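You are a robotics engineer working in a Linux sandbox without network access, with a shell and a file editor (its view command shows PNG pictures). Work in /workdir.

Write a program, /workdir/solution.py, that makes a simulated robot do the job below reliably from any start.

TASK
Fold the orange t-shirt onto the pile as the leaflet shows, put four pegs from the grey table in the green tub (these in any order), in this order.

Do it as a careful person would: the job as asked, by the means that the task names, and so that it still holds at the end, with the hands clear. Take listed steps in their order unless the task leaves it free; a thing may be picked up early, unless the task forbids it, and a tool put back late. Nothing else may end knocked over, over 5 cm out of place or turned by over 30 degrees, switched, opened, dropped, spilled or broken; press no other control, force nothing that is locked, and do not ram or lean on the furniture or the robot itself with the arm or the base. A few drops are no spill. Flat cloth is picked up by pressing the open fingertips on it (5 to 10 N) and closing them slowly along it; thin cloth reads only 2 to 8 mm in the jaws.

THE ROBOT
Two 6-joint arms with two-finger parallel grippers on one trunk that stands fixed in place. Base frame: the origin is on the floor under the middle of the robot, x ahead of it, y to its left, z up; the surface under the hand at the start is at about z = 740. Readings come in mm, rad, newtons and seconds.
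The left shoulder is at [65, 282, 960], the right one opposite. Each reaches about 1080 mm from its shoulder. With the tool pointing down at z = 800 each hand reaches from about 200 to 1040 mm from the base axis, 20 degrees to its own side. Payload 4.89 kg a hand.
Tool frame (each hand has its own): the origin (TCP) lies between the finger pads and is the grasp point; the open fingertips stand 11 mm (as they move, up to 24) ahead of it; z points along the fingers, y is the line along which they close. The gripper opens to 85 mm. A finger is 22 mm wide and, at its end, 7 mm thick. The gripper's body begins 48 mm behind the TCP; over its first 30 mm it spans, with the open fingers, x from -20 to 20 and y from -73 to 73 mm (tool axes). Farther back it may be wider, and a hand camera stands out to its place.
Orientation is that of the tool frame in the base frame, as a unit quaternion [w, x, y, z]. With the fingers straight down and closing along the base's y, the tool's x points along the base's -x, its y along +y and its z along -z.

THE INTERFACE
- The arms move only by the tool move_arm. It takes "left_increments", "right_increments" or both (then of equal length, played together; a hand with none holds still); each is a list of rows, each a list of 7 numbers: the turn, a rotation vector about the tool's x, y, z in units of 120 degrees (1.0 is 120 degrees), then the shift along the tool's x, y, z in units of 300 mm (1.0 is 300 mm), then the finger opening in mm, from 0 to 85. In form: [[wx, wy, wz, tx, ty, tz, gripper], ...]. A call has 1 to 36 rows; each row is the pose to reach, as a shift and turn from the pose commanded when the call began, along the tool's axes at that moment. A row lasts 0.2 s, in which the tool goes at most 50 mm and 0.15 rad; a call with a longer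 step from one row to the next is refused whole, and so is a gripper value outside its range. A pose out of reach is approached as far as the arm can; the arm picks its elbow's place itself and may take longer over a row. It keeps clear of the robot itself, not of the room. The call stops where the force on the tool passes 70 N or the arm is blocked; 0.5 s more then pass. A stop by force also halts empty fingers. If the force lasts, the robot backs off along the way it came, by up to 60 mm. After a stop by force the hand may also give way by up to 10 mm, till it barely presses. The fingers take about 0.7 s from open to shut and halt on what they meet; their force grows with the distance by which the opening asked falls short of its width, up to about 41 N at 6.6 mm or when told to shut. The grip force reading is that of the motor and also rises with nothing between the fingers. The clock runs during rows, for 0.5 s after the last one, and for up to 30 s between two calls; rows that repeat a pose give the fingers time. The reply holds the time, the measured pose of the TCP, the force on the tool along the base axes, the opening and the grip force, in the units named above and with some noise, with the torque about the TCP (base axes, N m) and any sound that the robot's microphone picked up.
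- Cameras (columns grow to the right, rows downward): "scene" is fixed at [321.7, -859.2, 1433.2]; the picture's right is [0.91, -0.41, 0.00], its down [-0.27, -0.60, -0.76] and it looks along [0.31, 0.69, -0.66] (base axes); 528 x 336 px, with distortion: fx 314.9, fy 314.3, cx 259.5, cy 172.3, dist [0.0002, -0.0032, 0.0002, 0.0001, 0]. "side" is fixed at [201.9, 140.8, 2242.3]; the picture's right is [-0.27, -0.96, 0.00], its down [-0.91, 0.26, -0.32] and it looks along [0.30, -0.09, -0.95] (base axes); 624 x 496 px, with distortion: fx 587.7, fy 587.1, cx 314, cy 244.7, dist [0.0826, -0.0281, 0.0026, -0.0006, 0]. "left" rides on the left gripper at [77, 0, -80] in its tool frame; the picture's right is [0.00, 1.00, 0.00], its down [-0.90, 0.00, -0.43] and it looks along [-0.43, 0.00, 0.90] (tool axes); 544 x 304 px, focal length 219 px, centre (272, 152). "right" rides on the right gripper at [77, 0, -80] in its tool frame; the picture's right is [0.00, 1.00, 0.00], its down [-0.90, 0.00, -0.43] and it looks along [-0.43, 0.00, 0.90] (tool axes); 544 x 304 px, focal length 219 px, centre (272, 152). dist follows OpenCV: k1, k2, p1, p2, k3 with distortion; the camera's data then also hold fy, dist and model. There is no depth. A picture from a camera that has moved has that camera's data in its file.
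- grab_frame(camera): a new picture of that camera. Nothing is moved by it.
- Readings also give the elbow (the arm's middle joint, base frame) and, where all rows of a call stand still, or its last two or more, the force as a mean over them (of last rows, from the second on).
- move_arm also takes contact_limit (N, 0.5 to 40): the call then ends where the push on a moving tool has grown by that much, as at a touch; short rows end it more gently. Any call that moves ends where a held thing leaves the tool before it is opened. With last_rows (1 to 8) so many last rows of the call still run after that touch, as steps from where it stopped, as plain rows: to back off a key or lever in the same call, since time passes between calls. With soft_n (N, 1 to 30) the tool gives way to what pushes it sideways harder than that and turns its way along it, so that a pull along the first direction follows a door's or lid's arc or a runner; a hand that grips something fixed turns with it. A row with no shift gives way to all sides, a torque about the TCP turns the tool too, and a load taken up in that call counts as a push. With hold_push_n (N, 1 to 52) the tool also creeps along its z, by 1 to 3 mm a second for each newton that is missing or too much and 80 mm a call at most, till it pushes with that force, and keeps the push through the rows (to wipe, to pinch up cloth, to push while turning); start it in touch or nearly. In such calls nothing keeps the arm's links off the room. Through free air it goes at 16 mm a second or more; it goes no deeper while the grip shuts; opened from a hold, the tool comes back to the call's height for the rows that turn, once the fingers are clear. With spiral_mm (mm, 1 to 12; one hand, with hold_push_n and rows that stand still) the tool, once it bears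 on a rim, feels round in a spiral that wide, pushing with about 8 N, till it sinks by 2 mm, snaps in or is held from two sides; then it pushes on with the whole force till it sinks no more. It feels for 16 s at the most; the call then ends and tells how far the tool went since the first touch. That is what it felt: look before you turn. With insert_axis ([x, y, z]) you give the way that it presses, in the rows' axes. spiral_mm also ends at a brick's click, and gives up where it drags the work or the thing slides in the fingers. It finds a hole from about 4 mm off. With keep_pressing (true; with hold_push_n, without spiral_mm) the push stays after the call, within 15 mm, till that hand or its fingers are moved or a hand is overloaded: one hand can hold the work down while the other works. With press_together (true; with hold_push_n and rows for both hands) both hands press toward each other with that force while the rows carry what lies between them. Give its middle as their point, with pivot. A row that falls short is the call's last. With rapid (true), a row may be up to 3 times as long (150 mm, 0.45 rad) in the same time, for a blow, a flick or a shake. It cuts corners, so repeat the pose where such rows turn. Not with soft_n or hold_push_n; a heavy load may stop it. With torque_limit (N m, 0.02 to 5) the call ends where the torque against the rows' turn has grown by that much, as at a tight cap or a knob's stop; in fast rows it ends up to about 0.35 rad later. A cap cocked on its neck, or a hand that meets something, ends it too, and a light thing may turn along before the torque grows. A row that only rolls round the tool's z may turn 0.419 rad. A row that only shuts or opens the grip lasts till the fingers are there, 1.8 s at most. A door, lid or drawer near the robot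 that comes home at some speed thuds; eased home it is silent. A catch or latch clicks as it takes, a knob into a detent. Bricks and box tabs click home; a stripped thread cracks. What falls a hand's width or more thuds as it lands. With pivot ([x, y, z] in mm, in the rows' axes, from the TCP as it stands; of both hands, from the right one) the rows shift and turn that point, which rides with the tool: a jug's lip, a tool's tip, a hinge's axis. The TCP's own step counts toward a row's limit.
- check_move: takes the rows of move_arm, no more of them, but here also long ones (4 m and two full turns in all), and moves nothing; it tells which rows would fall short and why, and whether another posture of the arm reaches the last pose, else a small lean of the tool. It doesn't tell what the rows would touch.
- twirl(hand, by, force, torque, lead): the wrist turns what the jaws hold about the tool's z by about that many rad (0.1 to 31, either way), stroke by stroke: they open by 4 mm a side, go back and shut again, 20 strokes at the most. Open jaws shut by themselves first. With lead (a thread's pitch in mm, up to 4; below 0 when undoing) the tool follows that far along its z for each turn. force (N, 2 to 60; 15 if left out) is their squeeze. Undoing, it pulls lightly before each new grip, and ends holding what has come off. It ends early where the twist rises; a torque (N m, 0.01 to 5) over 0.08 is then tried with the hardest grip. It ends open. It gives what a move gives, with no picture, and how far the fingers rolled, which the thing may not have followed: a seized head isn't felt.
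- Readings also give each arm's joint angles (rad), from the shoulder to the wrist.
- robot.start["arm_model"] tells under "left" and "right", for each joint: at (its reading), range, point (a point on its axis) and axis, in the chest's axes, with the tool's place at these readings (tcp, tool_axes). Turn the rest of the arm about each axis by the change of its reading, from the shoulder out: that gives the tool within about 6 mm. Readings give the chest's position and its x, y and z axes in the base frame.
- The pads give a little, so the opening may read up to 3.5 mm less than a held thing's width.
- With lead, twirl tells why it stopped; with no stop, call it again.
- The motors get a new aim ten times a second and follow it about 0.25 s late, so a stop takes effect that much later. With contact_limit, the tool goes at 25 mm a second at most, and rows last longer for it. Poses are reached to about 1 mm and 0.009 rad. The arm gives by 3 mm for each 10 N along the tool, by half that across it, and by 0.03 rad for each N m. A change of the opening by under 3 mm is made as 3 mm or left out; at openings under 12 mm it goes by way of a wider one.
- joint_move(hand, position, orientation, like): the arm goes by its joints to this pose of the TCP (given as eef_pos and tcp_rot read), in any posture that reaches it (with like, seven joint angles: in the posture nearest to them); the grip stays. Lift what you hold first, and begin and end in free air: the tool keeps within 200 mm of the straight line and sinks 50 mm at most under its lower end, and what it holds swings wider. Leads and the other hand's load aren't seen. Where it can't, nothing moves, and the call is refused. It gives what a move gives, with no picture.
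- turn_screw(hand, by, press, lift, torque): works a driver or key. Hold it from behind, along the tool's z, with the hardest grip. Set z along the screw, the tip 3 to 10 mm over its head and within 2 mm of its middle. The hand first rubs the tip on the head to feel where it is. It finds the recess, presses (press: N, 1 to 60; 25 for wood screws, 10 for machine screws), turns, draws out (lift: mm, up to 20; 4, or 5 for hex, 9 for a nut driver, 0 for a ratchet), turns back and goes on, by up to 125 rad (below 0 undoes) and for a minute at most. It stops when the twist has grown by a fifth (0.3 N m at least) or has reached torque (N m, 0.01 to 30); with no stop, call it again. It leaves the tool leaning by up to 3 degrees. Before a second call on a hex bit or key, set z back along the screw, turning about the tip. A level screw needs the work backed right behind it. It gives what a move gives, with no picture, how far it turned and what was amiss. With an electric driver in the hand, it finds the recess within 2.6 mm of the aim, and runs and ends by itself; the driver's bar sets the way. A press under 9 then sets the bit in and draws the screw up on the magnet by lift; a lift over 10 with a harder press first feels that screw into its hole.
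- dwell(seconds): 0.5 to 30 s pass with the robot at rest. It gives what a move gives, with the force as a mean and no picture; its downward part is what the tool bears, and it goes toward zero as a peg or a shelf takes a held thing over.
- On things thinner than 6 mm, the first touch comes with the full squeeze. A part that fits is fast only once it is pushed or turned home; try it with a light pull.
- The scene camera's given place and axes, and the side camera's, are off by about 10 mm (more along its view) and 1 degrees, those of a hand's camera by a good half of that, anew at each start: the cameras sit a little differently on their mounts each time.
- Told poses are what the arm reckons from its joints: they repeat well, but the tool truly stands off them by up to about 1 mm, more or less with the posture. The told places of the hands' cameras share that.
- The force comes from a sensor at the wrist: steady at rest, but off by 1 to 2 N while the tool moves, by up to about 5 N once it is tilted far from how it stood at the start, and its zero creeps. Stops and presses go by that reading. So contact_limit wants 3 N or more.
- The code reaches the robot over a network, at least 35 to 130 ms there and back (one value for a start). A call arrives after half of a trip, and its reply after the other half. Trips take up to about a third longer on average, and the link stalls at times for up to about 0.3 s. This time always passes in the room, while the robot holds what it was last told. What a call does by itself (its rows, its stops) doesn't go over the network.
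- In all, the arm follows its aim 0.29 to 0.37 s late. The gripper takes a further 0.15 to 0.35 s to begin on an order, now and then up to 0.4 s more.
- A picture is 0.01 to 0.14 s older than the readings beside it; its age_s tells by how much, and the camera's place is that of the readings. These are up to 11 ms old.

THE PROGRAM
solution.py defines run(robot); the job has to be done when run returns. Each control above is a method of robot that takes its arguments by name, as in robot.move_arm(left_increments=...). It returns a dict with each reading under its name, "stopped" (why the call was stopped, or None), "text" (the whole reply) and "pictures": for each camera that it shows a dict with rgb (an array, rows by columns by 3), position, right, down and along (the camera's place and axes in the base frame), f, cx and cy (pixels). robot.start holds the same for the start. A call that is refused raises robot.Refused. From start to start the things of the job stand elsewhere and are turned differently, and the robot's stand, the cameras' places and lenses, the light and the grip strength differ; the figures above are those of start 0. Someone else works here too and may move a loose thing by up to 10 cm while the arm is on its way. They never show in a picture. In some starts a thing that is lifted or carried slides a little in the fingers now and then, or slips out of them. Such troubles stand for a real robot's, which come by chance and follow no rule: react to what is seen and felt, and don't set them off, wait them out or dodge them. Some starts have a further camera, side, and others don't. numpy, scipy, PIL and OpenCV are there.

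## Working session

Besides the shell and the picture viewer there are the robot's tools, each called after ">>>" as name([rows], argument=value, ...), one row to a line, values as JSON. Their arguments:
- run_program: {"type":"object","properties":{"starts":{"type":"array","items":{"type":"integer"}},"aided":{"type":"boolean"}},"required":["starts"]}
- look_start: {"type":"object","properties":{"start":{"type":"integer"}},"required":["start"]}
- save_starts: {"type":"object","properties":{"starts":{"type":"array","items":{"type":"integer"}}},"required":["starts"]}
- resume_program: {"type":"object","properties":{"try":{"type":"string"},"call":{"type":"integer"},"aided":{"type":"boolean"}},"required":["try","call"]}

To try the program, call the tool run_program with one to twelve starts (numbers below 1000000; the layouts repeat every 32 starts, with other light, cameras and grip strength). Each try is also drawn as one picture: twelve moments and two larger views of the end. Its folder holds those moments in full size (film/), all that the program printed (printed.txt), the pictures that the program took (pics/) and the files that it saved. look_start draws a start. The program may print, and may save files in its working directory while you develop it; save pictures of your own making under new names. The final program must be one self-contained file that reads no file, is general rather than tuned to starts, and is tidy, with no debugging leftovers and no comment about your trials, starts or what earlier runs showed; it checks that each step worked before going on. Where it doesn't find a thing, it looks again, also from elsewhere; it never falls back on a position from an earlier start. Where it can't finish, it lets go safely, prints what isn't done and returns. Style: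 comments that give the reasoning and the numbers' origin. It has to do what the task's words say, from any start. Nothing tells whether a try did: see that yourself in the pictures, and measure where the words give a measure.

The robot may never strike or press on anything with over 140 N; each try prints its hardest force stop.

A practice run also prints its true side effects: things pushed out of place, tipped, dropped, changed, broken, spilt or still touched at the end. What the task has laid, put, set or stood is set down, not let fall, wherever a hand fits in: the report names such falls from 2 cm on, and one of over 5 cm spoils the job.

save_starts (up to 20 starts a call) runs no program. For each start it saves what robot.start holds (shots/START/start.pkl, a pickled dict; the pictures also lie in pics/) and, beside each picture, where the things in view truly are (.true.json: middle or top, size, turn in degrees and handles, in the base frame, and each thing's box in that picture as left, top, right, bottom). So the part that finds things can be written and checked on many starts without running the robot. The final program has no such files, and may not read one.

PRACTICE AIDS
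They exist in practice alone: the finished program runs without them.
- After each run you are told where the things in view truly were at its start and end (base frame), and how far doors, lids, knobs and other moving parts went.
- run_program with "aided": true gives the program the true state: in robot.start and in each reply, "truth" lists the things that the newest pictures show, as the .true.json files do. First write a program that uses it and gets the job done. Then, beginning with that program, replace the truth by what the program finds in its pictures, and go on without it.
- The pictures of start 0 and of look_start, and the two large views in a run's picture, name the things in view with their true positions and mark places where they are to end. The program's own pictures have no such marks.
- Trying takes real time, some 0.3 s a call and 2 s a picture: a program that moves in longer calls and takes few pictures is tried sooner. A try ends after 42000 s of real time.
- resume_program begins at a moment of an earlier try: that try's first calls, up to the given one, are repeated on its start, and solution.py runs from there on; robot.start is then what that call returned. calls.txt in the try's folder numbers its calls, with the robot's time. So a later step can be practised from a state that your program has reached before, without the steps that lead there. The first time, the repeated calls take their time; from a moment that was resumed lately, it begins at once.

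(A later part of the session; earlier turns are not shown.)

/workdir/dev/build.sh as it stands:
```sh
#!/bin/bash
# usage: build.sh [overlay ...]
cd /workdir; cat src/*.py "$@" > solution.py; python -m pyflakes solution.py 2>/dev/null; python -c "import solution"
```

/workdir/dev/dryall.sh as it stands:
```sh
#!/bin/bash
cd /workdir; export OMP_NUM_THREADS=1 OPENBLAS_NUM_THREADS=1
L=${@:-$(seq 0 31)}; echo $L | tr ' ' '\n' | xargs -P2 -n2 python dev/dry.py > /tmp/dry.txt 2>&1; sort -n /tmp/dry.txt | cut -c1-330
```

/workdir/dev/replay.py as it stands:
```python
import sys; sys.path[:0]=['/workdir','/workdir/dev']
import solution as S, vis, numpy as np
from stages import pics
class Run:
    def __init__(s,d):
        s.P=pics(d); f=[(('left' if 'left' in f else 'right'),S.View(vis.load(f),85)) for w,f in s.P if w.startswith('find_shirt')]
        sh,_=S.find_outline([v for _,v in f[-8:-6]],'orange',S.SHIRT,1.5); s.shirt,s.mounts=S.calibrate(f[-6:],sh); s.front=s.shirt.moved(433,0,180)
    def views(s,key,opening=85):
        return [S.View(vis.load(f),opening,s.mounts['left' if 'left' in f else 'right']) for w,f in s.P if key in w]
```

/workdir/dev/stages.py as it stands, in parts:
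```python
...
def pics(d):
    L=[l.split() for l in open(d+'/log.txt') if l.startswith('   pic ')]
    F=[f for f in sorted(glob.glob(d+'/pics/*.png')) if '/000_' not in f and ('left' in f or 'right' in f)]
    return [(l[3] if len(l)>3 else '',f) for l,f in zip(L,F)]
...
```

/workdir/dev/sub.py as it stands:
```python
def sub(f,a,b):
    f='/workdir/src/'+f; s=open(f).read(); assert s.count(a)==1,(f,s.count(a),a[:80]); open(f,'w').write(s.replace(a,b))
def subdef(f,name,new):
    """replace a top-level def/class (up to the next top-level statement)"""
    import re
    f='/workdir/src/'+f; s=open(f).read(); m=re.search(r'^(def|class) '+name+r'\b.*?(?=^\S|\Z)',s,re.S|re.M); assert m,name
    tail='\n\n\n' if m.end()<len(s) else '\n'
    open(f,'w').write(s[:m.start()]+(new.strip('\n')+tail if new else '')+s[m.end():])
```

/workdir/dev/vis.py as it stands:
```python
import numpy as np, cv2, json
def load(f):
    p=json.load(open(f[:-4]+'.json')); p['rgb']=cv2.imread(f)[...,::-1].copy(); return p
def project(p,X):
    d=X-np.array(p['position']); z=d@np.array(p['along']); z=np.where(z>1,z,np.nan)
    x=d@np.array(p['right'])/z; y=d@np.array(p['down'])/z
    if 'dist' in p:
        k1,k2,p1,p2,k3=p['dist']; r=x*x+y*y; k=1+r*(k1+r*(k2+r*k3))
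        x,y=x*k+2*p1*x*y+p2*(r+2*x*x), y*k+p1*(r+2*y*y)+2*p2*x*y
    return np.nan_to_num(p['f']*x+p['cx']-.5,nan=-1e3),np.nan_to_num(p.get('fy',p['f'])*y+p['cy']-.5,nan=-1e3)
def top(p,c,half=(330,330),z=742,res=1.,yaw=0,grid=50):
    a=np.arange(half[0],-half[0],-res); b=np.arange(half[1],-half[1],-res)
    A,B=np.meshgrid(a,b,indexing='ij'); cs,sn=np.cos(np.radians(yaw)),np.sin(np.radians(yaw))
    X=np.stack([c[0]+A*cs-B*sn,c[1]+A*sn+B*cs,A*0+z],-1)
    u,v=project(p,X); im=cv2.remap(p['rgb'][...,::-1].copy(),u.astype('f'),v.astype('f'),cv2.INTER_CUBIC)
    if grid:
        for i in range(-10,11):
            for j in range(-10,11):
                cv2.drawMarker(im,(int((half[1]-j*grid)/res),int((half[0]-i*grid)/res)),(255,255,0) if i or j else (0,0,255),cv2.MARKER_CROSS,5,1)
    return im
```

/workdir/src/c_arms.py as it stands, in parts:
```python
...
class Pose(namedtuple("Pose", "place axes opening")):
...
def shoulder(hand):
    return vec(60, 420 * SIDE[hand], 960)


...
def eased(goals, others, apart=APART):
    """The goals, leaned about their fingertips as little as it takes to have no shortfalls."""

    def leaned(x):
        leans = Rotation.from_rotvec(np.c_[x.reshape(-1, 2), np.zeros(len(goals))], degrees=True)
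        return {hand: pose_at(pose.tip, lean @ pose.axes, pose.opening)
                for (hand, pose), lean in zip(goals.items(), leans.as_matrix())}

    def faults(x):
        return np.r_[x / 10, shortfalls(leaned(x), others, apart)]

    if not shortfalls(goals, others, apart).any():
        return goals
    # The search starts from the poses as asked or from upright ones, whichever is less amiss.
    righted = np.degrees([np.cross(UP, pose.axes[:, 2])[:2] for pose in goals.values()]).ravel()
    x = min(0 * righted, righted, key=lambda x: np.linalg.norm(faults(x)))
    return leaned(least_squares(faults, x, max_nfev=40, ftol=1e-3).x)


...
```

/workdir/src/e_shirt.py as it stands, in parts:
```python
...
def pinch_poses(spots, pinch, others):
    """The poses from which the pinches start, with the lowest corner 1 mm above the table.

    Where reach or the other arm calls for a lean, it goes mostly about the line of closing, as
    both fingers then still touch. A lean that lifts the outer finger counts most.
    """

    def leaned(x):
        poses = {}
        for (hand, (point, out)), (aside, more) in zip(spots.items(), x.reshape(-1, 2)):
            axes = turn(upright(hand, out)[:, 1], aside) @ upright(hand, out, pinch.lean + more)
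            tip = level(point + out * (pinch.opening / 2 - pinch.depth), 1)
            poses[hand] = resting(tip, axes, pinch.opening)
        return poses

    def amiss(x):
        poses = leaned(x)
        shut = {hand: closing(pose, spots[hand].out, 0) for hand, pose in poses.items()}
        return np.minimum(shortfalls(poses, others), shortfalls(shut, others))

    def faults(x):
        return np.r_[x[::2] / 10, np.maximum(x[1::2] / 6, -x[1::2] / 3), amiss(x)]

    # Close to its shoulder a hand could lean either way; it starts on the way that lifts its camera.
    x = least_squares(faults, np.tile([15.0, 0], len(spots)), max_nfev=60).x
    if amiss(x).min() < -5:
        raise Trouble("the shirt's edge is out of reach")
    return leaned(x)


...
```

```bash
cd /workdir; python - <<'E'
import sys; sys.path.insert(0,'dev')
from sub import *
sub('e_shirt.py','''    # Close to its shoulder a hand could lean either way; it starts on the way that lifts its camera.
    x = least_squares(faults, np.tile([15.0, 0], len(spots)), max_nfev=60).x
''','''    # Close to its shoulder a hand may lean either way, and is started on that which lifts its camera.
    cramped = [np.linalg.norm((spot.point - shoulder(hand))[:2]) < 230 for hand, spot in spots.items()]
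    x = least_squares(faults, np.outer(cramped, (15.0, 0)).ravel(), max_nfev=60).x
''')
E
dev/build.sh; timeout 570 dev/dryall.sh
```

```text
0 112 {} shift35 Pr10  []
1 111 {'roll': (13, 'attempt.lay_on_pi.stroke_of')} 0r11/-1 shift0 2r7/-4  []
2 113 {} shift0  []
3 112 {'reach': (-17, 'attempt.turn_face.spread.carry')} shift0  []
4 121 {'laylean': -56} shift-0 Pl14  []
5 112 {'reach': (-5, 'attempt.fold_hem.take_hold')} shift0 2l-0/-1 2r6/-7  []
6 111 {'room': (-4, 'attempt.turn_face.spread.release'), 'roll': (17, 'attempt.lay_on_pi.stroke_of')} 0r6/-3 shift-20  []
7 117 {'room': (2, 'put_in_tu.set_down')} shift20  []
8 122 {} shift-30 Pl22  []
9 113 {} shift40 Pr10  []
10 111 {'reach': (-40, 'attempt.turn_face.spread.carry')} shift-30 2l1/-0 Pr15  []
11 123 {'room': (2, 'put_in_tu.set_down'), 'roll': (19, 'slide_pil'), 'gap': (3, 'attempt.turn_face.spread.take_hold'), 'pushtilt': -25, 'laylean': -53} 0r46/2 shift1 2l12/2 2r6/-6 slid[  0. 131.]/[0. 1.] []
12 113 {'room': (1, 'put_in_tu.set_down')} shift25  []
13 113 {} shift25 Pr15  []
14 121 {'reach': (-28, 'attempt.turn_face.spread.carry')} shift0 Pl15  []
15 121 {} shift65 3r-7/-4 Pl20  []
16 112 {'reach': (-72, 'attempt.turn_face.spread.carry')} shift-0 3r-12/-2  []
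17 113 {} shift20  []
18 112 {} shift-0 Pr42  []
19 113 {} shift5  []
20 122 {'reach': (-25, 'attempt.turn_face.spread.carry')} shift45 Pl16  []
21 112 {'reach': (-95, 'attempt.turn_face.spread.carry'), 'room': (0, 'attempt.turn_face.spread.release')} shift-5 1r-2/-3U 3l-7/-3 3r-21/1  []
22 113 {} shift-20 Pl10  []
23 112 {'reach': (-89, 'attempt.turn_face.spread.carry'), 'room': (2, 'attempt.fold_side.take_hold')} shift-20 1r-1/-3U 3r-19/0  []
24 111 {'reach': (-102, 'attempt.turn_face.spread.carry')} shift10 1r-10/-3U 3r-25/-0 Pr35  []
25 112 {} 0l6/-2 shift0  []
26 123 {'pushtilt': -25, 'laylean': -50} shift-35 Pr10 slid[-130.    0.]/[0. 0.] []
27 122 {'room': (-7, 'pass_on.carry_peg.travel')} shift5 Pl15  []
28 113 {} shift30  []
29 113 {} shift-5 Pr20  []
30 113 {'room': (3, 'attempt.fold_side.take_hold')} shift-5 Pr15  []
31 124 {'room': (2, 'attempt.turn_face.spread.release'), 'pushtilt': -25, 'laylean': -52} shift0 2l7/-1 slid[-110.    0.]/[0. 0.] []
```

```bash
cd /workdir; python - <<'E'
import sys; sys.path.insert(0,'dev')
from sub import *
sub('c_arms.py','''    x = min(0 * righted, righted, key=lambda x: np.linalg.norm(faults(x)))
    return leaned(least_squares(faults, x, max_nfev=40, ftol=1e-3).x)
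''','''    x = min(0 * righted, righted.round(), key=lambda x: np.linalg.norm(faults(x)))
    return leaned(least_squares(faults, x, max_nfev=40, ftol=1e-3).x)
''')
E
dev/build.sh; timeout 570 dev/dryall.sh 3 10 14 16 20 21 23 24 11 27
```

```text
3 112 {} shift0  []
10 111 {} shift-30 2l1/-0 Pr15  []
11 123 {'room': (2, 'put_in_tu.set_down'), 'roll': (19, 'slide_pil'), 'gap': (3, 'attempt.turn_face.spread.take_hold'), 'pushtilt': -25, 'laylean': -53} 0r46/2 shift1 2l12/2 2r6/-6 slid[  0. 131.]/[0. 1.] []
14 121 {} shift0 Pl15  []
16 112 {} shift-0 3r-12/-2  []
20 122 {} shift45 Pl16  []
21 112 {'room': (0, 'attempt.turn_face.spread.release')} shift-5 1r-2/-3U 3l-7/-3 3r-21/1  []
23 112 {'reach': (-5, 'attempt.fold_hem.take_hold'), 'room': (2, 'attempt.fold_side.take_hold')} shift-20 1r-1/-3U 3r-19/0  []
24 111 {} shift10 1r-10/-3U 3r-25/-0 Pr35  []
27 122 {'room': (-7, 'pass_on.carry_peg.travel')} shift5 Pl15  []
```

```bash
cd /workdir; cat dev/seecheck.py | head -40; python dev/seecheck.py runs/021_start{3,5,7,9,13,17,19,20,22,25,27} 2>&1 | cut -c1-220; dev/build.sh dev/o_log.py
```

```text
import sys; sys.path[:0]=['/workdir','/workdir/dev']
from replay import *
from truth import truth
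import lib,glob,os
from solution import *
for d in sys.argv[1:]:
    if not os.path.exists(d+'/log.txt'): continue
    i=int(d.split('start')[1])%32
    try: R=Run(d)
    except Exception as e: print(d,'ERR',e); continue
    T=[vec(*p['centre']) for p in lib.truth_of(truth(i),'peg')]; V=R.views('look_round'); n=np.zeros(len(T),int); false=[]; err=0
    for k,view in enumerate(V[:16]):
        for p in find_pegs(view):
            e=[np.linalg.norm(t-p.origin) for t in T]; j=np.argmin(e)
            if e[j]<25: n[j]+=k<8; err=max(err,e[j])
            else: false.append((k,*p.origin[:2].round().astype(int).tolist()))
    L=[find_leaflet(V[k+6:k+8],R.front.moved(433)) for k in range(0,len(V)-7,8)]
    pile,s1=find_outline(V[:4],"blue",PILE,PILE_TOP-8); tub,s2=find_outline(V[:8],"green",TUB,TUB_TOP)
    print(d[5:],n,round(err),false,[l and (*l.at(98,0)[:2].round().astype(int).tolist(),int(round(l.yaw-90))) for l in L[:3]],pile.origin[:2].round(),round(s1,2),round(s2,2),flush=True)
021_start3 [2 2 2 4] 10 [] [(1077, 12, -103), (1077, 13, -103), (1076, 14, -103)] [ 576. -411.] 1.0 0.98
021_start5 [2 2 2 2] 9 [] [(1077, -66, -102), (1078, -67, -101), (1077, -64, -102)] [ 612. -442.] 1.0 1.0
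021_start7 [1 2 0 2] 10 [] [(1081, -95, -79), (1081, -96, -79), (1080, -99, -79)] [ 582. -408.] 1.0 1.0
021_start9 [2 2 3 3] 10 [] [(1062, -63, -87), (1062, -62, -87), (1062, -61, -87)] [ 593. -339.] 1.0 1.0
021_start13 [4 2 3 2] 17 [] [(972, 57, -105), (972, 57, -106), (971, 59, -106)] [ 533. -348.] 1.0 1.0
021_start17 [2 3 2 2] 10 [] [(989, 65, -95), (989, 65, -95), (990, 73, -96)] [ 547. -411.] 1.0 1.0
021_start19 [1 2 3 2] 9 [] [(989, -96, -79), (989, -96, -79), (988, -96, -79)] [ 566. -347.] 1.0 1.0
021_start20 [3 3 1 5] 10 [] [(1036, -28, -87), (1036, -28, -87), (1033, -29, -88)] [ 530. -285.] 1.0 1.0
021_start22 [4 2 2 2] 9 [] [(1010, -56, -82), (1011, -57, -82), (1010, -63, -82)] [ 534. -426.] 1.0 1.0
021_start25 [5 3 3 1] 9 [] [(887, 110, -79), (889, 110, -79), (889, 111, -79)] [ 477. -364.] 1.0 1.0
021_start27 [2 2 5 3] 10 [] [(1021, -81, -103), (1021, -81, -103), (1022, -79, -103)] [ 517. -350.] 1.0 1.0
```

>>> run_program(starts=[11,43,6,14,15,18,23,2,28,29,30,1], aided=true)

```text
start 11: the program ran to its end; ended at 376 s after 197 calls; force stops 0; side effects: none; picture: runs/029_start11/film.png
truly, at the start (base frame, mm): orange t-shirt middle [471.0, -229.0, 742.0], its own corners (two of the hem, then the upper outer ends) [[231.0, -75.0, 742.0], [249.0, -408.0, 742.0], [600.0, -474.0, 743.0], [571.0, 30.0, 743.0]], the middle of its top edge [674.0, -217.0, 742.0], 100% lying open; peg middle [885.0, 85.0, 748.0], turned -156.0 degrees; green tub top [447.0, 183.0, 743.0], turned 159.0 degrees; peg middle [314.0, 230.0, 748.0], turned 101.0 degrees; peg middle [761.0, -797.0, 748.0], turned -109.0 degrees; peg middle [642.0, -804.0, 748.0], turned 70.0 degrees; folded t-shirt middle [376.0, -688.0, 771.0], turned -102.0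 degrees; green tub middle [447.0, 183.0, 767.0], turned 159.0 degrees; leaflet middle [831.0, -287.0, 873.0], turned -81.0 degrees; folded t-shirt middle [372.0, -700.0, 750.0], turned -104.0 degrees
truly, at the end (base frame, mm): orange t-shirt middle [374.0, -675.0, 793.0], its own corners (two of the hem, then the upper outer ends) [[467.0, -623.0, 783.0], [441.0, -741.0, 788.0], [428.0, -694.0, 802.0], [419.0, -714.0, 808.0]], the middle of its top edge [495.0, -673.0, 783.0], 31% lying open; peg middle [457.0, 205.0, 752.0], turned 159.0 degrees; green tub top [447.0, 185.0, 743.0], turned 159.0 degrees; peg middle [442.0, 173.0, 752.0], turned 159.0 degrees; peg middle [472.0, 177.0, 768.0], turned -150.0 degrees; peg middle [430.0, 192.0, 768.0], turned 24.0 degrees; leaflet middle [831.0, -287.0, 873.0], turned -81.0 degrees
The shirt's edges (near, far, right, left) are off the pile's by [ 6. -1.  5. 14.] mm.
The shirt is on the pile and the pegs are in the tub.

start 43: the program ran to its end; ended at 373 s after 197 calls; force stops 0; side effects: none; picture: runs/029_start43/film.png
truly, at the start (base frame, mm): orange t-shirt middle [471.0, -229.0, 742.0], its own corners (two of the hem, then the upper outer ends) [[231.0, -75.0, 742.0], [249.0, -408.0, 742.0], [600.0, -474.0, 743.0], [571.0, 30.0, 743.0]], the middle of its top edge [674.0, -217.0, 742.0], 100% lying open; peg middle [885.0, 86.0, 748.0], turned -156.0 degrees; green tub top [447.0, 184.0, 743.0], turned 159.0 degrees; peg middle [314.0, 230.0, 748.0], turned 101.0 degrees; peg middle [761.0, -797.0, 748.0], turned -109.0 degrees; peg middle [642.0, -804.0, 748.0], turned 70.0 degrees; folded t-shirt middle [376.0, -688.0, 771.0], turned -102.0 degrees; folded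 t-shirt middle [373.0, -700.0, 750.0], turned -104.0 degrees; green tub middle [447.0, 184.0, 767.0], turned 159.0 degrees; leaflet middle [831.0, -286.0, 873.0], turned -81.0 degrees
truly, at the end (base frame, mm): orange t-shirt middle [374.0, -677.0, 793.0], its own corners (two of the hem, then the upper outer ends) [[452.0, -623.0, 791.0], [453.0, -752.0, 787.0], [429.0, -642.0, 787.0], [444.0, -693.0, 798.0]], the middle of its top edge [498.0, -709.0, 781.0], 32% lying open; peg middle [454.0, 203.0, 752.0], turned 160.0 degrees; green tub top [447.0, 184.0, 743.0], turned 159.0 degrees; peg middle [442.0, 170.0, 752.0], turned 160.0 degrees; peg middle [468.0, 173.0, 768.0], turned -149.0 degrees; peg middle [428.0, 190.0, 768.0], turned 24.0 degrees; leaflet middle [831.0, -286.0, 873.0], turned -81.0 degrees
The shirt's edges (near, far, right, left) are off the pile's by [2. 9. 7. 9.] mm.
The shirt is on the pile and the pegs are in the tub.

start 6: the program ran to its end; ended at 327 s after 181 calls; force stops 0; side effects: none; picture: runs/029_start6/film.png
truly, at the start (base frame, mm): orange t-shirt middle [464.0, -46.0, 742.0], its own corners (two of the hem, then the upper outer ends) [[225.0, 110.0, 742.0], [240.0, -223.0, 742.0], [590.0, -293.0, 743.0], [567.0, 211.0, 743.0]], the middle of its top edge [667.0, -37.0, 742.0], 100% lying open; peg middle [654.0, 418.0, 748.0], turned 80.0 degrees; green tub top [398.0, 266.0, 743.0], turned -28.0 degrees; peg middle [937.0, -401.0, 748.0], turned -169.0 degrees; peg middle [938.0, 291.0, 748.0], turned -10.0 degrees; peg middle [795.0, -419.0, 748.0], turned -122.0 degrees; folded t-shirt middle [418.0, -466.0, 771.0], turned -82.0 degrees; folded t-shirt middle [420.0,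 -469.0, 750.0], turned -84.0 degrees; green tub middle [398.0, 266.0, 767.0], turned -28.0 degrees; leaflet middle [809.0, -69.0, 873.0], turned -89.0 degrees
truly, at the end (base frame, mm): orange t-shirt middle [399.0, -466.0, 793.0], its own corners (two of the hem, then the upper outer ends) [[476.0, -407.0, 795.0], [502.0, -510.0, 788.0], [458.0, -453.0, 796.0], [448.0, -500.0, 802.0]], the middle of its top edge [511.0, -427.0, 783.0], 31% lying open; peg middle [390.0, 250.0, 752.0], turned 152.0 degrees; green tub top [398.0, 266.0, 743.0], turned -28.0 degrees; peg middle [406.0, 281.0, 752.0], turned -28.0 degrees; peg middle [378.0, 279.0, 768.0], turned -156.0 degrees; peg middle [416.0, 258.0, 768.0], turned -163.0 degrees; leaflet middle [809.0, -69.0, 873.0], turned -89.0 degrees
The shirt's edges (near, far, right, left) are off the pile's by [13. -5.  3. 17.] mm.
The shirt is on the pile and the pegs are in the tub.

start 14: the program ran to its end; ended at 345 s after 191 calls; force stops 0; side effects: none; picture: runs/029_start14/film.png
truly, at the start (base frame, mm): orange t-shirt middle [650.0, 3.0, 742.0], its own corners (two of the hem, then the upper outer ends) [[403.0, 144.0, 742.0], [437.0, -187.0, 742.0], [790.0, -237.0, 743.0], [738.0, 265.0, 743.0]], the middle of its top edge [852.0, 23.0, 742.0], 100% lying open; peg middle [1020.0, 319.0, 748.0], turned -19.0 degrees; green tub top [683.0, 396.0, 743.0], turned -5.0 degrees; peg middle [905.0, -353.0, 748.0], turned 58.0 degrees; peg middle [803.0, -400.0, 748.0], turned 90.0 degrees; peg middle [453.0, 452.0, 748.0], turned 162.0 degrees; green tub middle [683.0, 396.0, 767.0], turned -5.0 degrees; folded t-shirt middle [519.0, -429.0, 771.0], turned -79.0 degrees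; folded t-shirt middle [521.0, -431.0, 750.0], turned -81.0 degrees
truly, at the end (base frame, mm): orange t-shirt middle [503.0, -429.0, 792.0], its own corners (two of the hem, then the upper outer ends) [[567.0, -344.0, 785.0], [599.0, -465.0, 786.0], [537.0, -374.0, 790.0], [563.0, -466.0, 796.0]], the middle of its top edge [628.0, -404.0, 783.0], 31% lying open; peg middle [683.0, 379.0, 752.0], turned 177.0 degrees; green tub top [683.0, 398.0, 743.0], turned -4.0 degrees; peg middle [685.0, 416.0, 752.0], turned -3.0 degrees; peg middle [661.0, 399.0, 768.0], turned 44.0 degrees; peg middle [706.0, 396.0, 768.0], turned -139.0 degrees; leaflet middle [995.0, -56.0, 873.0], turned -84.0 degrees
The shirt's edges (near, far, right, left) are off the pile's by [ 7.  4.  1. 10.] mm.
The shirt is on the pile and the pegs are in the tub.

start 15: the program ran to its end; ended at 118 s after 80 calls; force stops 0; side effects: none; picture: runs/029_start15/film.png
truly, at the start (base frame, mm): orange t-shirt middle [687.0, -8.0, 742.0], its own corners (two of the hem, then the upper outer ends) [[454.0, 156.0, 742.0], [458.0, -177.0, 742.0], [804.0, -259.0, 743.0], [799.0, 246.0, 743.0]], the middle of its top edge [890.0, -6.0, 742.0], 100% lying open; peg middle [922.0, -498.0, 748.0], turned 34.0 degrees; green tub top [506.0, 473.0, 743.0], turned -96.0 degrees; peg middle [820.0, -415.0, 748.0], turned -21.0 degrees; peg middle [895.0, 439.0, 748.0], turned 16.0 degrees; peg middle [1021.0, 286.0, 748.0], turned -158.0 degrees; folded t-shirt middle [553.0, -340.0, 771.0], turned -88.0 degrees; folded t-shirt middle [553.0, -348.0, 750.0], turned -91.0 degrees; green tub middle [506.0, 473.0, 767.0], turned -96.0 degrees
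truly, at the end (base frame, mm): orange t-shirt middle [657.0, 55.0, 747.0], its own corners (two of the hem, then the upper outer ends) [[874.0, 85.0, 750.0], [871.0, 44.0, 766.0], [541.0, 98.0, 752.0], [552.0, -6.0, 749.0]], the middle of its top edge [458.0, 56.0, 742.0], 52% lying open; peg middle [922.0, -498.0, 748.0], turned 34.0 degrees; green tub top [506.0, 473.0, 743.0], turned -96.0 degrees; peg middle [820.0, -415.0, 748.0], turned -21.0 degrees; peg middle [895.0, 439.0, 748.0], turned 16.0 degrees; peg middle [1021.0, 286.0, 748.0], turned -158.0 degrees; leaflet middle [1075.0, -3.0, 873.0], turned -79.0 degrees
Looking again, because the shirt's edge is not where it was.
Looking again, because the shirt's edge is not where it was.
The shirt is not on the pile and the pegs are not in the tub: the shirt's edge is not where it was.

start 18: the program ran to its end; ended at 396 s after 227 calls; force stops 0; side effects: none; picture: runs/029_start18/film.png
truly, at the start (base frame, mm): orange t-shirt middle [671.0, 20.0, 742.0], its own corners (two of the hem, then the upper outer ends) [[431.0, 174.0, 742.0], [449.0, -158.0, 742.0], [799.0, -226.0, 743.0], [773.0, 278.0, 743.0]], the middle of its top edge [874.0, 31.0, 742.0], 100% lying open; peg middle [701.0, 590.0, 748.0], turned 31.0 degrees; green tub top [560.0, 406.0, 743.0], turned -77.0 degrees; peg middle [886.0, -582.0, 748.0], turned 19.0 degrees; peg middle [849.0, 297.0, 748.0], turned -139.0 degrees; peg middle [1110.0, -372.0, 748.0], turned 51.0 degrees; green tub middle [560.0, 406.0, 767.0], turned -77.0 degrees; folded t-shirt middle [678.0, -406.0, 771.0], turned -74.0 degrees; folded t-shirt middle [680.0, -409.0, 750.0], turned -77.0 degrees
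truly, at the end (base frame, mm): orange t-shirt middle [666.0, -411.0, 794.0], its own corners (two of the hem, then the upper outer ends) [[731.0, -334.0, 784.0], [763.0, -431.0, 786.0], [707.0, -367.0, 790.0], [715.0, -432.0, 792.0]], the middle of its top edge [783.0, -373.0, 783.0], 30% lying open; peg middle [578.0, 413.0, 752.0], turned -76.0 degrees; green tub top [560.0, 406.0, 743.0], turned -77.0 degrees; peg middle [544.0, 405.0, 752.0], turned 103.0 degrees; peg middle [562.0, 384.0, 768.0], turned -24.0 degrees; peg middle [555.0, 426.0, 768.0], turned -33.0 degrees; leaflet middle [1024.0, -28.0, 873.0], turned -86.0 degrees
The shirt's edges (near, far, right, left) are off the pile's by [2. 4. 3. 2.] mm.
Looking again, because a peg is not where it was.
Looking again, because a peg can't be reached.
The shirt is on the pile and the pegs are in the tub.

start 23: the program ran to its end; ended at 330 s after 181 calls; force stops 0; side effects: none; picture: runs/029_start23/film.png
truly, at the start (base frame, mm): orange t-shirt middle [721.0, 70.0, 742.0], its own corners (two of the hem, then the upper outer ends) [[481.0, 224.0, 742.0], [499.0, -108.0, 742.0], [849.0, -176.0, 743.0], [823.0, 328.0, 743.0]], the middle of its top edge [924.0, 81.0, 742.0], 100% lying open; peg middle [611.0, -505.0, 748.0], turned 95.0 degrees; green tub top [646.0, 367.0, 743.0], turned -180.0 degrees; peg middle [906.0, 432.0, 748.0], turned -71.0 degrees; peg middle [947.0, -468.0, 748.0], turned -116.0 degrees; peg middle [734.0, 639.0, 748.0], turned 8.0 degrees; green tub middle [646.0, 367.0, 767.0], turned -180.0 degrees; folded t-shirt middle [647.0, -308.0, 771.0], turned -85.0 degrees; folded t-shirt middle [649.0, -314.0, 750.0], turned -88.0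 degrees
truly, at the end (base frame, mm): orange t-shirt middle [635.0, -309.0, 793.0], its own corners (two of the hem, then the upper outer ends) [[728.0, -243.0, 792.0], [727.0, -343.0, 792.0], [673.0, -257.0, 797.0], [675.0, -358.0, 795.0]], the middle of its top edge [753.0, -283.0, 783.0], 30% lying open; peg middle [645.0, 350.0, 752.0], turned 0.0 degrees; green tub top [646.0, 369.0, 743.0], turned -179.0 degrees; peg middle [646.0, 387.0, 752.0], turned 2.0 degrees; peg middle [622.0, 369.0, 768.0], turned -129.0 degrees; peg middle [665.0, 366.0, 768.0], turned 45.0 degrees; leaflet middle [1082.0, 105.0, 873.0], turned -84.0 degrees
The shirt's edges (near, far, right, left) are off the pile's by [0. 3. 2. 5.] mm.
The shirt is on the pile and the pegs are in the tub.

start 2: the program ran to its end; ended at 334 s after 182 calls; force stops 0; side effects: none; picture: runs/029_start2/film.png
truly, at the start (base frame, mm): orange t-shirt middle [513.0, -2.0, 742.0], its own corners (two of the hem, then the upper outer ends) [[281.0, 164.0, 742.0], [282.0, -169.0, 742.0], [628.0, -254.0, 743.0], [627.0, 250.0, 743.0]], the middle of its top edge [716.0, -2.0, 742.0], 100% lying open; peg middle [659.0, -370.0, 748.0], turned 27.0 degrees; peg middle [754.0, 523.0, 748.0], turned 157.0 degrees; peg middle [942.0, 390.0, 748.0], turned 10.0 degrees; peg middle [663.0, -514.0, 748.0], turned 87.0 degrees; green tub middle [461.0, 428.0, 767.0], turned 17.0 degrees; folded t-shirt middle [420.0, -458.0, 771.0], turned -99.0 degrees; folded t-shirt middle [417.0, -472.0, 750.0], turned -102.0 degrees
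truly, at the end (base frame, mm): orange t-shirt middle [406.0, -458.0, 792.0], its own corners (two of the hem, then the upper outer ends) [[500.0, -407.0, 786.0], [476.0, -525.0, 786.0], [468.0, -446.0, 790.0], [445.0, -511.0, 796.0]], the middle of its top edge [530.0, -472.0, 783.0], 32% lying open; peg middle [467.0, 412.0, 752.0], turned -163.0 degrees; peg middle [454.0, 446.0, 752.0], turned 18.0 degrees; peg middle [437.0, 429.0, 768.0], turned -111.0 degrees; peg middle [479.0, 438.0, 768.0], turned 62.0 degrees; leaflet middle [891.0, -62.0, 873.0], turned -82.0 degrees
The shirt's edges (near, far, right, left) are off the pile's by [ 7.  4. 16.  7.] mm.
The shirt is on the pile and the pegs are in the tub.

start 28: the program ran to its end; ended at 319 s after 182 calls; force stops 0; side effects: none; picture: runs/029_start28/film.png
truly, at the start (base frame, mm): orange t-shirt middle [621.0, 70.0, 742.0], its own corners (two of the hem, then the upper outer ends) [[381.0, 224.0, 742.0], [399.0, -108.0, 742.0], [749.0, -176.0, 743.0], [723.0, 328.0, 743.0]], the middle of its top edge [824.0, 81.0, 742.0], 100% lying open; peg middle [441.0, 591.0, 748.0], turned -167.0 degrees; green tub top [593.0, 451.0, 743.0], turned 29.0 degrees; peg middle [741.0, -225.0, 748.0], turned -17.0 degrees; peg middle [398.0, 447.0, 748.0], turned -79.0 degrees; peg middle [867.0, -196.0, 748.0], turned -59.0 degrees; green tub middle [593.0, 451.0, 767.0], turned 29.0 degrees; folded t-shirt middle [521.0, -309.0, 771.0], turned -98.0 degrees; folded t-shirt middle [518.0, -323.0, 750.0], turned -101.0 degrees; leaflet middle [997.0, 171.0, 873.0], turned -86.0 degrees
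truly, at the end (base frame, mm): orange t-shirt middle [505.0, -306.0, 792.0], its own corners (two of the hem, then the upper outer ends) [[601.0, -266.0, 786.0], [578.0, -375.0, 786.0], [553.0, -273.0, 789.0], [536.0, -349.0, 801.0]], the middle of its top edge [627.0, -323.0, 783.0], 30% lying open; peg middle [603.0, 434.0, 752.0], turned 29.0 degrees; green tub top [593.0, 450.0, 743.0], turned 29.0 degrees; peg middle [586.0, 464.0, 752.0], turned -150.0 degrees; peg middle [575.0, 441.0, 768.0], turned -99.0 degrees; peg middle [614.0, 461.0, 768.0], turned -106.0 degrees; leaflet middle [997.0, 171.0, 873.0], turned -86.0 degrees
The shirt's edges (near, far, right, left) are off the pile's by [6. 0. 6. 3.] mm.
The shirt is on the pile and the pegs are in the tub.

start 29: the program ran to its end; ended at 326 s after 182 calls; force stops 0; side effects: none; picture: runs/029_start29/film.png
truly, at the start (base frame, mm): orange t-shirt middle [571.0, -30.0, 742.0], its own corners (two of the hem, then the upper outer ends) [[331.0, 124.0, 742.0], [349.0, -208.0, 742.0], [699.0, -276.0, 743.0], [673.0, 228.0, 743.0]], the middle of its top edge [774.0, -19.0, 742.0], 100% lying open; peg middle [1005.0, -284.0, 748.0], turned -30.0 degrees; peg middle [794.0, 354.0, 748.0], turned -105.0 degrees; peg middle [904.0, -404.0, 748.0], turned -83.0 degrees; peg middle [670.0, 269.0, 748.0], turned -165.0 degrees; green tub middle [408.0, 333.0, 767.0], turned -11.0 degrees; folded t-shirt middle [569.0, -429.0, 771.0], turned -83.0 degrees; folded t-shirt middle [571.0, -433.0, 750.0], turned -85.0 degrees
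truly, at the end (base frame, mm): orange t-shirt middle [554.0, -430.0, 792.0], its own corners (two of the hem, then the upper outer ends) [[628.0, -356.0, 785.0], [648.0, -484.0, 786.0], [599.0, -383.0, 797.0], [608.0, -464.0, 795.0]], the middle of its top edge [677.0, -414.0, 783.0], 32% lying open; peg middle [403.0, 315.0, 752.0], turned 169.0 degrees; peg middle [408.0, 349.0, 752.0], turned -10.0 degrees; peg middle [387.0, 339.0, 768.0], turned 39.0 degrees; peg middle [429.0, 330.0, 768.0], turned 34.0 degrees; leaflet middle [963.0, -8.0, 873.0], turned -89.0 degrees
The shirt's edges (near, far, right, left) are off the pile's by [ 6.  3. 10.  7.] mm.
The shirt is on the pile and the pegs are in the tub.

start 30: the program ran to its end; ended at 317 s after 182 calls; force stops 0; side effects: none; picture: runs/029_start30/film.png
truly, at the start (base frame, mm): orange t-shirt middle [642.0, 27.0, 742.0], its own corners (two of the hem, then the upper outer ends) [[402.0, 182.0, 742.0], [419.0, -151.0, 742.0], [769.0, -219.0, 743.0], [744.0, 285.0, 743.0]], the middle of its top edge [845.0, 37.0, 742.0], 100% lying open; peg middle [684.0, 525.0, 748.0], turned -58.0 degrees; green tub top [576.0, 350.0, 743.0], turned -7.0 degrees; peg middle [546.0, -555.0, 748.0], turned 36.0 degrees; peg middle [996.0, -348.0, 748.0], turned 127.0 degrees; peg middle [922.0, 567.0, 748.0], turned -165.0 degrees; folded t-shirt middle [598.0, -363.0, 771.0], turned -93.0 degrees; green tub middle [576.0, 350.0, 767.0], turned -7.0 degrees; folded t-shirt middle [596.0, -374.0, 750.0], turned -95.0 degrees
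truly, at the end (base frame, mm): orange t-shirt middle [581.0, -358.0, 792.0], its own corners (two of the hem, then the upper outer ends) [[667.0, -289.0, 785.0], [664.0, -415.0, 786.0], [619.0, -308.0, 787.0], [626.0, -411.0, 799.0]], the middle of its top edge [707.0, -370.0, 783.0], 31% lying open; peg middle [577.0, 334.0, 752.0], turned -10.0 degrees; green tub top [577.0, 353.0, 743.0], turned -7.0 degrees; peg middle [579.0, 370.0, 752.0], turned 172.0 degrees; peg middle [557.0, 360.0, 768.0], turned -138.0 degrees; peg middle [598.0, 350.0, 768.0], turned 39.0 degrees; leaflet middle [1066.0, -33.0, 873.0], turned -77.0 degrees
The shirt's edges (near, far, right, left) are off the pile's by [6. 4. 2. 9.] mm.
The shirt is on the pile and the pegs are in the tub.

start 1: the program ran to its end; ended at 316 s after 180 calls; force stops 0; side effects: none; picture: runs/029_start1/film.png
truly, at the start (base frame, mm): orange t-shirt middle [521.0, -130.0, 742.0], its own corners (two of the hem, then the upper outer ends) [[281.0, 24.0, 742.0], [299.0, -308.0, 742.0], [649.0, -376.0, 743.0], [623.0, 128.0, 743.0]], the middle of its top edge [724.0, -119.0, 742.0], 100% lying open; peg middle [504.0, 470.0, 748.0], turned -23.0 degrees; green tub top [462.0, 285.0, 743.0], turned 52.0 degrees; peg middle [759.0, 192.0, 748.0], turned 170.0 degrees; peg middle [945.0, -542.0, 748.0], turned -14.0 degrees; peg middle [706.0, -484.0, 748.0], turned -162.0 degrees; green tub middle [462.0, 285.0, 767.0], turned 52.0 degrees; folded t-shirt middle [422.0, -546.0, 771.0], turned -81.0 degrees; folded t-shirt middle [424.0, -549.0, 750.0], turned -84.0 degrees
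truly, at the end (base frame, mm): orange t-shirt middle [406.0, -546.0, 792.0], its own corners (two of the hem, then the upper outer ends) [[476.0, -466.0, 784.0], [491.0, -594.0, 787.0], [453.0, -501.0, 788.0], [466.0, -570.0, 803.0]], the middle of its top edge [529.0, -519.0, 783.0], 31% lying open; peg middle [476.0, 276.0, 752.0], turned 51.0 degrees; green tub top [461.0, 286.0, 743.0], turned 52.0 degrees; peg middle [448.0, 298.0, 752.0], turned -129.0 degrees; peg middle [444.0, 271.0, 768.0], turned 102.0 degrees; peg middle [473.0, 304.0, 768.0], turned -83.0 degrees; leaflet middle [890.0, -141.0, 873.0], turned -97.0 degrees
The shirt's edges (near, far, right, left) are off the pile's by [ 8.  5.  4. 11.] mm.
The shirt is on the pile and the pegs are in the tub.
```

```bash
cd /workdir; grep -v "   pic" runs/029_start15/log.txt | tail -22 | cut -c1-220; python - <<'E'
import sys; sys.path[:0]=['/workdir','/workdir/dev']
from stages import *
P=pics('runs/029_start15'); print([(w[-22:],f[-13:]) for w,f in P[20:36]])
ims=[cv2.imread(f) for w,f in (P[21],P[25],P[29],P[30],P[31],P[32],P[33],P[34],P[35])]
cv2.imwrite('/tmp/a.png',np.vstack([np.hstack(ims[i:i+3]) for i in (0,3,6)]))
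E
```

```text
51.8 591s attempt.see_shirt.look.travel.travel l tip[626 224 376] err[ 3.1 -0.  -3.8] w85.0 f[ 0 -1  0] r tip[ 633 -115  376] err[ 1.5 -0.8 -2.9] w85.3 f[0 0 0]  
53.6 599s attempt.see_shirt.look.travel.travel l tip[627 223 376] err[-0.1 -0.2  0.2] w85.0 f[-1 -1  0] r tip[ 633 -117  376] err[-0.5 -0.  -0.7] w85.3 f[0 0 0]  
57.7 618s attempt.fold_side.take_hold.travel.travel r tip[538 292  57] err[-1.5  0.6  1.7] w32.4 f[0 0 0] l tip[821 206  58] err[-2.3  0.6 -1.5] w32.0 f[0 0 1]  
59.6 653s attempt.fold_side.take_hold r tip[540 292   2] err[-0.1 -0.2 -0.2] w32.4 f[0 0 1] l tip[818 200   4] err[-0.3 -0.  -0.1] w32.0 f[1 0 0]  
62.7 739s attempt.fold_side.take_hold r tip[532 279   2] err[0.2 0.8 0.2] w3.2 f[0 2 7] l tip[818 185   3] err[-0.5  0.4  0.6] w3.2 f[-1  2  6]  
66.6 865s attempt.fold_side l tip[821 120  13] err[-0.6 -0.2 -2.9] w2.9 f[ 2 -2  0] r tip[540  14  13] err[-1.5 -1.2 -2.9] w2.9 f[ 1 -1  0]  
69.6 915s attempt.fold_side.release l tip[822  82 115] err[-0.3 -0.2 -3.4] w36.0 f[ 0 -1 -1] r tip[560 -19 115] err[-1.2 -1.  -2.9] w36.0 f[0 0 0]  
72.4 922s attempt.see_shirt.look.travel.travel l tip[627 222 376] err[ 2.   2.  -2.1] w85.3 f[0 0 0] r tip[ 633 -117  376] err[-0.6 -1.2 -3.3] w85.3 f[0 0 0]  
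75.9 933s attempt.fold_side.take_hold.travel.travel r tip[837 -98  58] err[-1.1 -1.6 -1.6] w31.7 f[0 0 1]  
79.5 941s attempt.fold_side.take_hold.travel.travel l tip[ 561 -197   57] err[-4.  -1.2  1.7] w32.0 f[0 0 1]  
81.1 956s attempt.fold_side.take_hold l tip[ 559 -195    2] err[ 0.2 -0.4  0.2] w32.4 f[1 0 1] r tip[836 -96   3] err[-0.4  0.1 -0. ] w31.7 f[0 0 1]  
84.2 1045s attempt.fold_side.take_hold l tip[ 550 -182    2] err[ 0.7 -0.8  0.6] w3.6 f[ 2 -2  6] r tip[835 -80   2] err[ 0.2 -0.5  0.6] w2.5 f[ 0 -2  7]  
87.6 1160s attempt.fold_side l tip[534  67  13] err[ 0.2  1.2 -3.4] w3.2 f[0 0 1] r tip[829   5  13] err[-4.8 -2.2 -1.5] w2.5 f[0 0 0]  
91.0 1238s attempt.fold_side.release l tip[552 102 115] err[ 0.2  1.6 -4. ] w36.4 f[-1  0  0] r tip[829  46 112] err[-0.4  0.3 -3.4] w36.4 f[-1  0  0]  
93.8 1245s attempt.see_shirt.look.travel.travel l tip[631 217 376] err[ 1.3  0.8 -4.3] w85.3 f[0 0 0] r tip[ 638 -123  376] err[ 1.6 -0.7 -2.3] w85.3 f[0 0 0]  
97.8 1257s attempt.fold_hem.take_hold.travel.travel l tip[873 116  58] err[-1.3 -0.5 -0.8] w33.8 f[ 1 -1  0] r tip[884 -28  58] err[-2.   1.9 -1.8] w34.6 f[0 0 0]  
101.7 1269s attempt.see_shirt.look.travel.travel l tip[640 220 376] err[1.7 0.3 0.9] w85.3 f[0 0 0] r tip[ 646 -120  376] err[ 1.7 -1.7  1.2] w85.3 f[0 0 0]  
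105.8 1280s attempt.fold_hem.take_hold.travel.travel l tip[874 115  58] err[-1.5 -0.6 -1.2] w34.6 f[0 0 0] r tip[884 -29  58] err[-1.5  1.  -1.1] w33.5 f[0 0 0]  
109.8 1291s attempt.see_shirt.look.travel.travel l tip[640 220 376] err[1.1 1.3 1.3] w85.3 f[1 0 0] r tip[ 646 -120  376] err[ 2.1 -1.1  1.3] w85.3 f[0 0 0]  
113.9 1302s attempt.fold_hem.take_hold.travel.travel l tip[872 116  58] err[-0.5 -1.6 -0.5] w33.8 f[0 0 0] r tip[884 -28  58] err[-2.   1.3 -1.7] w34.6 f[0 0 0]  
115.9 1308s let_go l tip[872 114 150] err[-0.4  1.4 -0.2] w33.8 f[ 0 -1  0]  
117.6 1312s let_go r tip[882 -27 150] err[-0.9 -1.2 -0. ] w34.6 f[0 0 0]  
[('attempt.see_shirt.look', '/046_left.png'), ('attempt.see_shirt.look', '047_right.png'), ('attempt.see_shirt.look', '/049_left.png'), ('attempt.see_shirt.look', '050_right.png'), ('pt.fold_side.take_hold', '053_right.png'), ('pt.fold_side.take_hold', '/054_left.png'), ('attempt.see_shirt.look', '/062_left.png'), ('attempt.see_shirt.look', '063_right.png'), ('pt.fold_side.take_hold', '/067_left.png'), ('pt.fold_side.take_hold', '068_right.png'), ('attempt.see_shirt.look', '/076_left.png'), ('attempt.see_shirt.look', '077_right.png'), ('mpt.fold_hem.take_hold', '/079_left.png'), ('mpt.fold_hem.take_hold', '080_right.png'), ('attempt.see_shirt.look', '/083_left.png'), ('attempt.see_shirt.look', '084_right.png')]
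```

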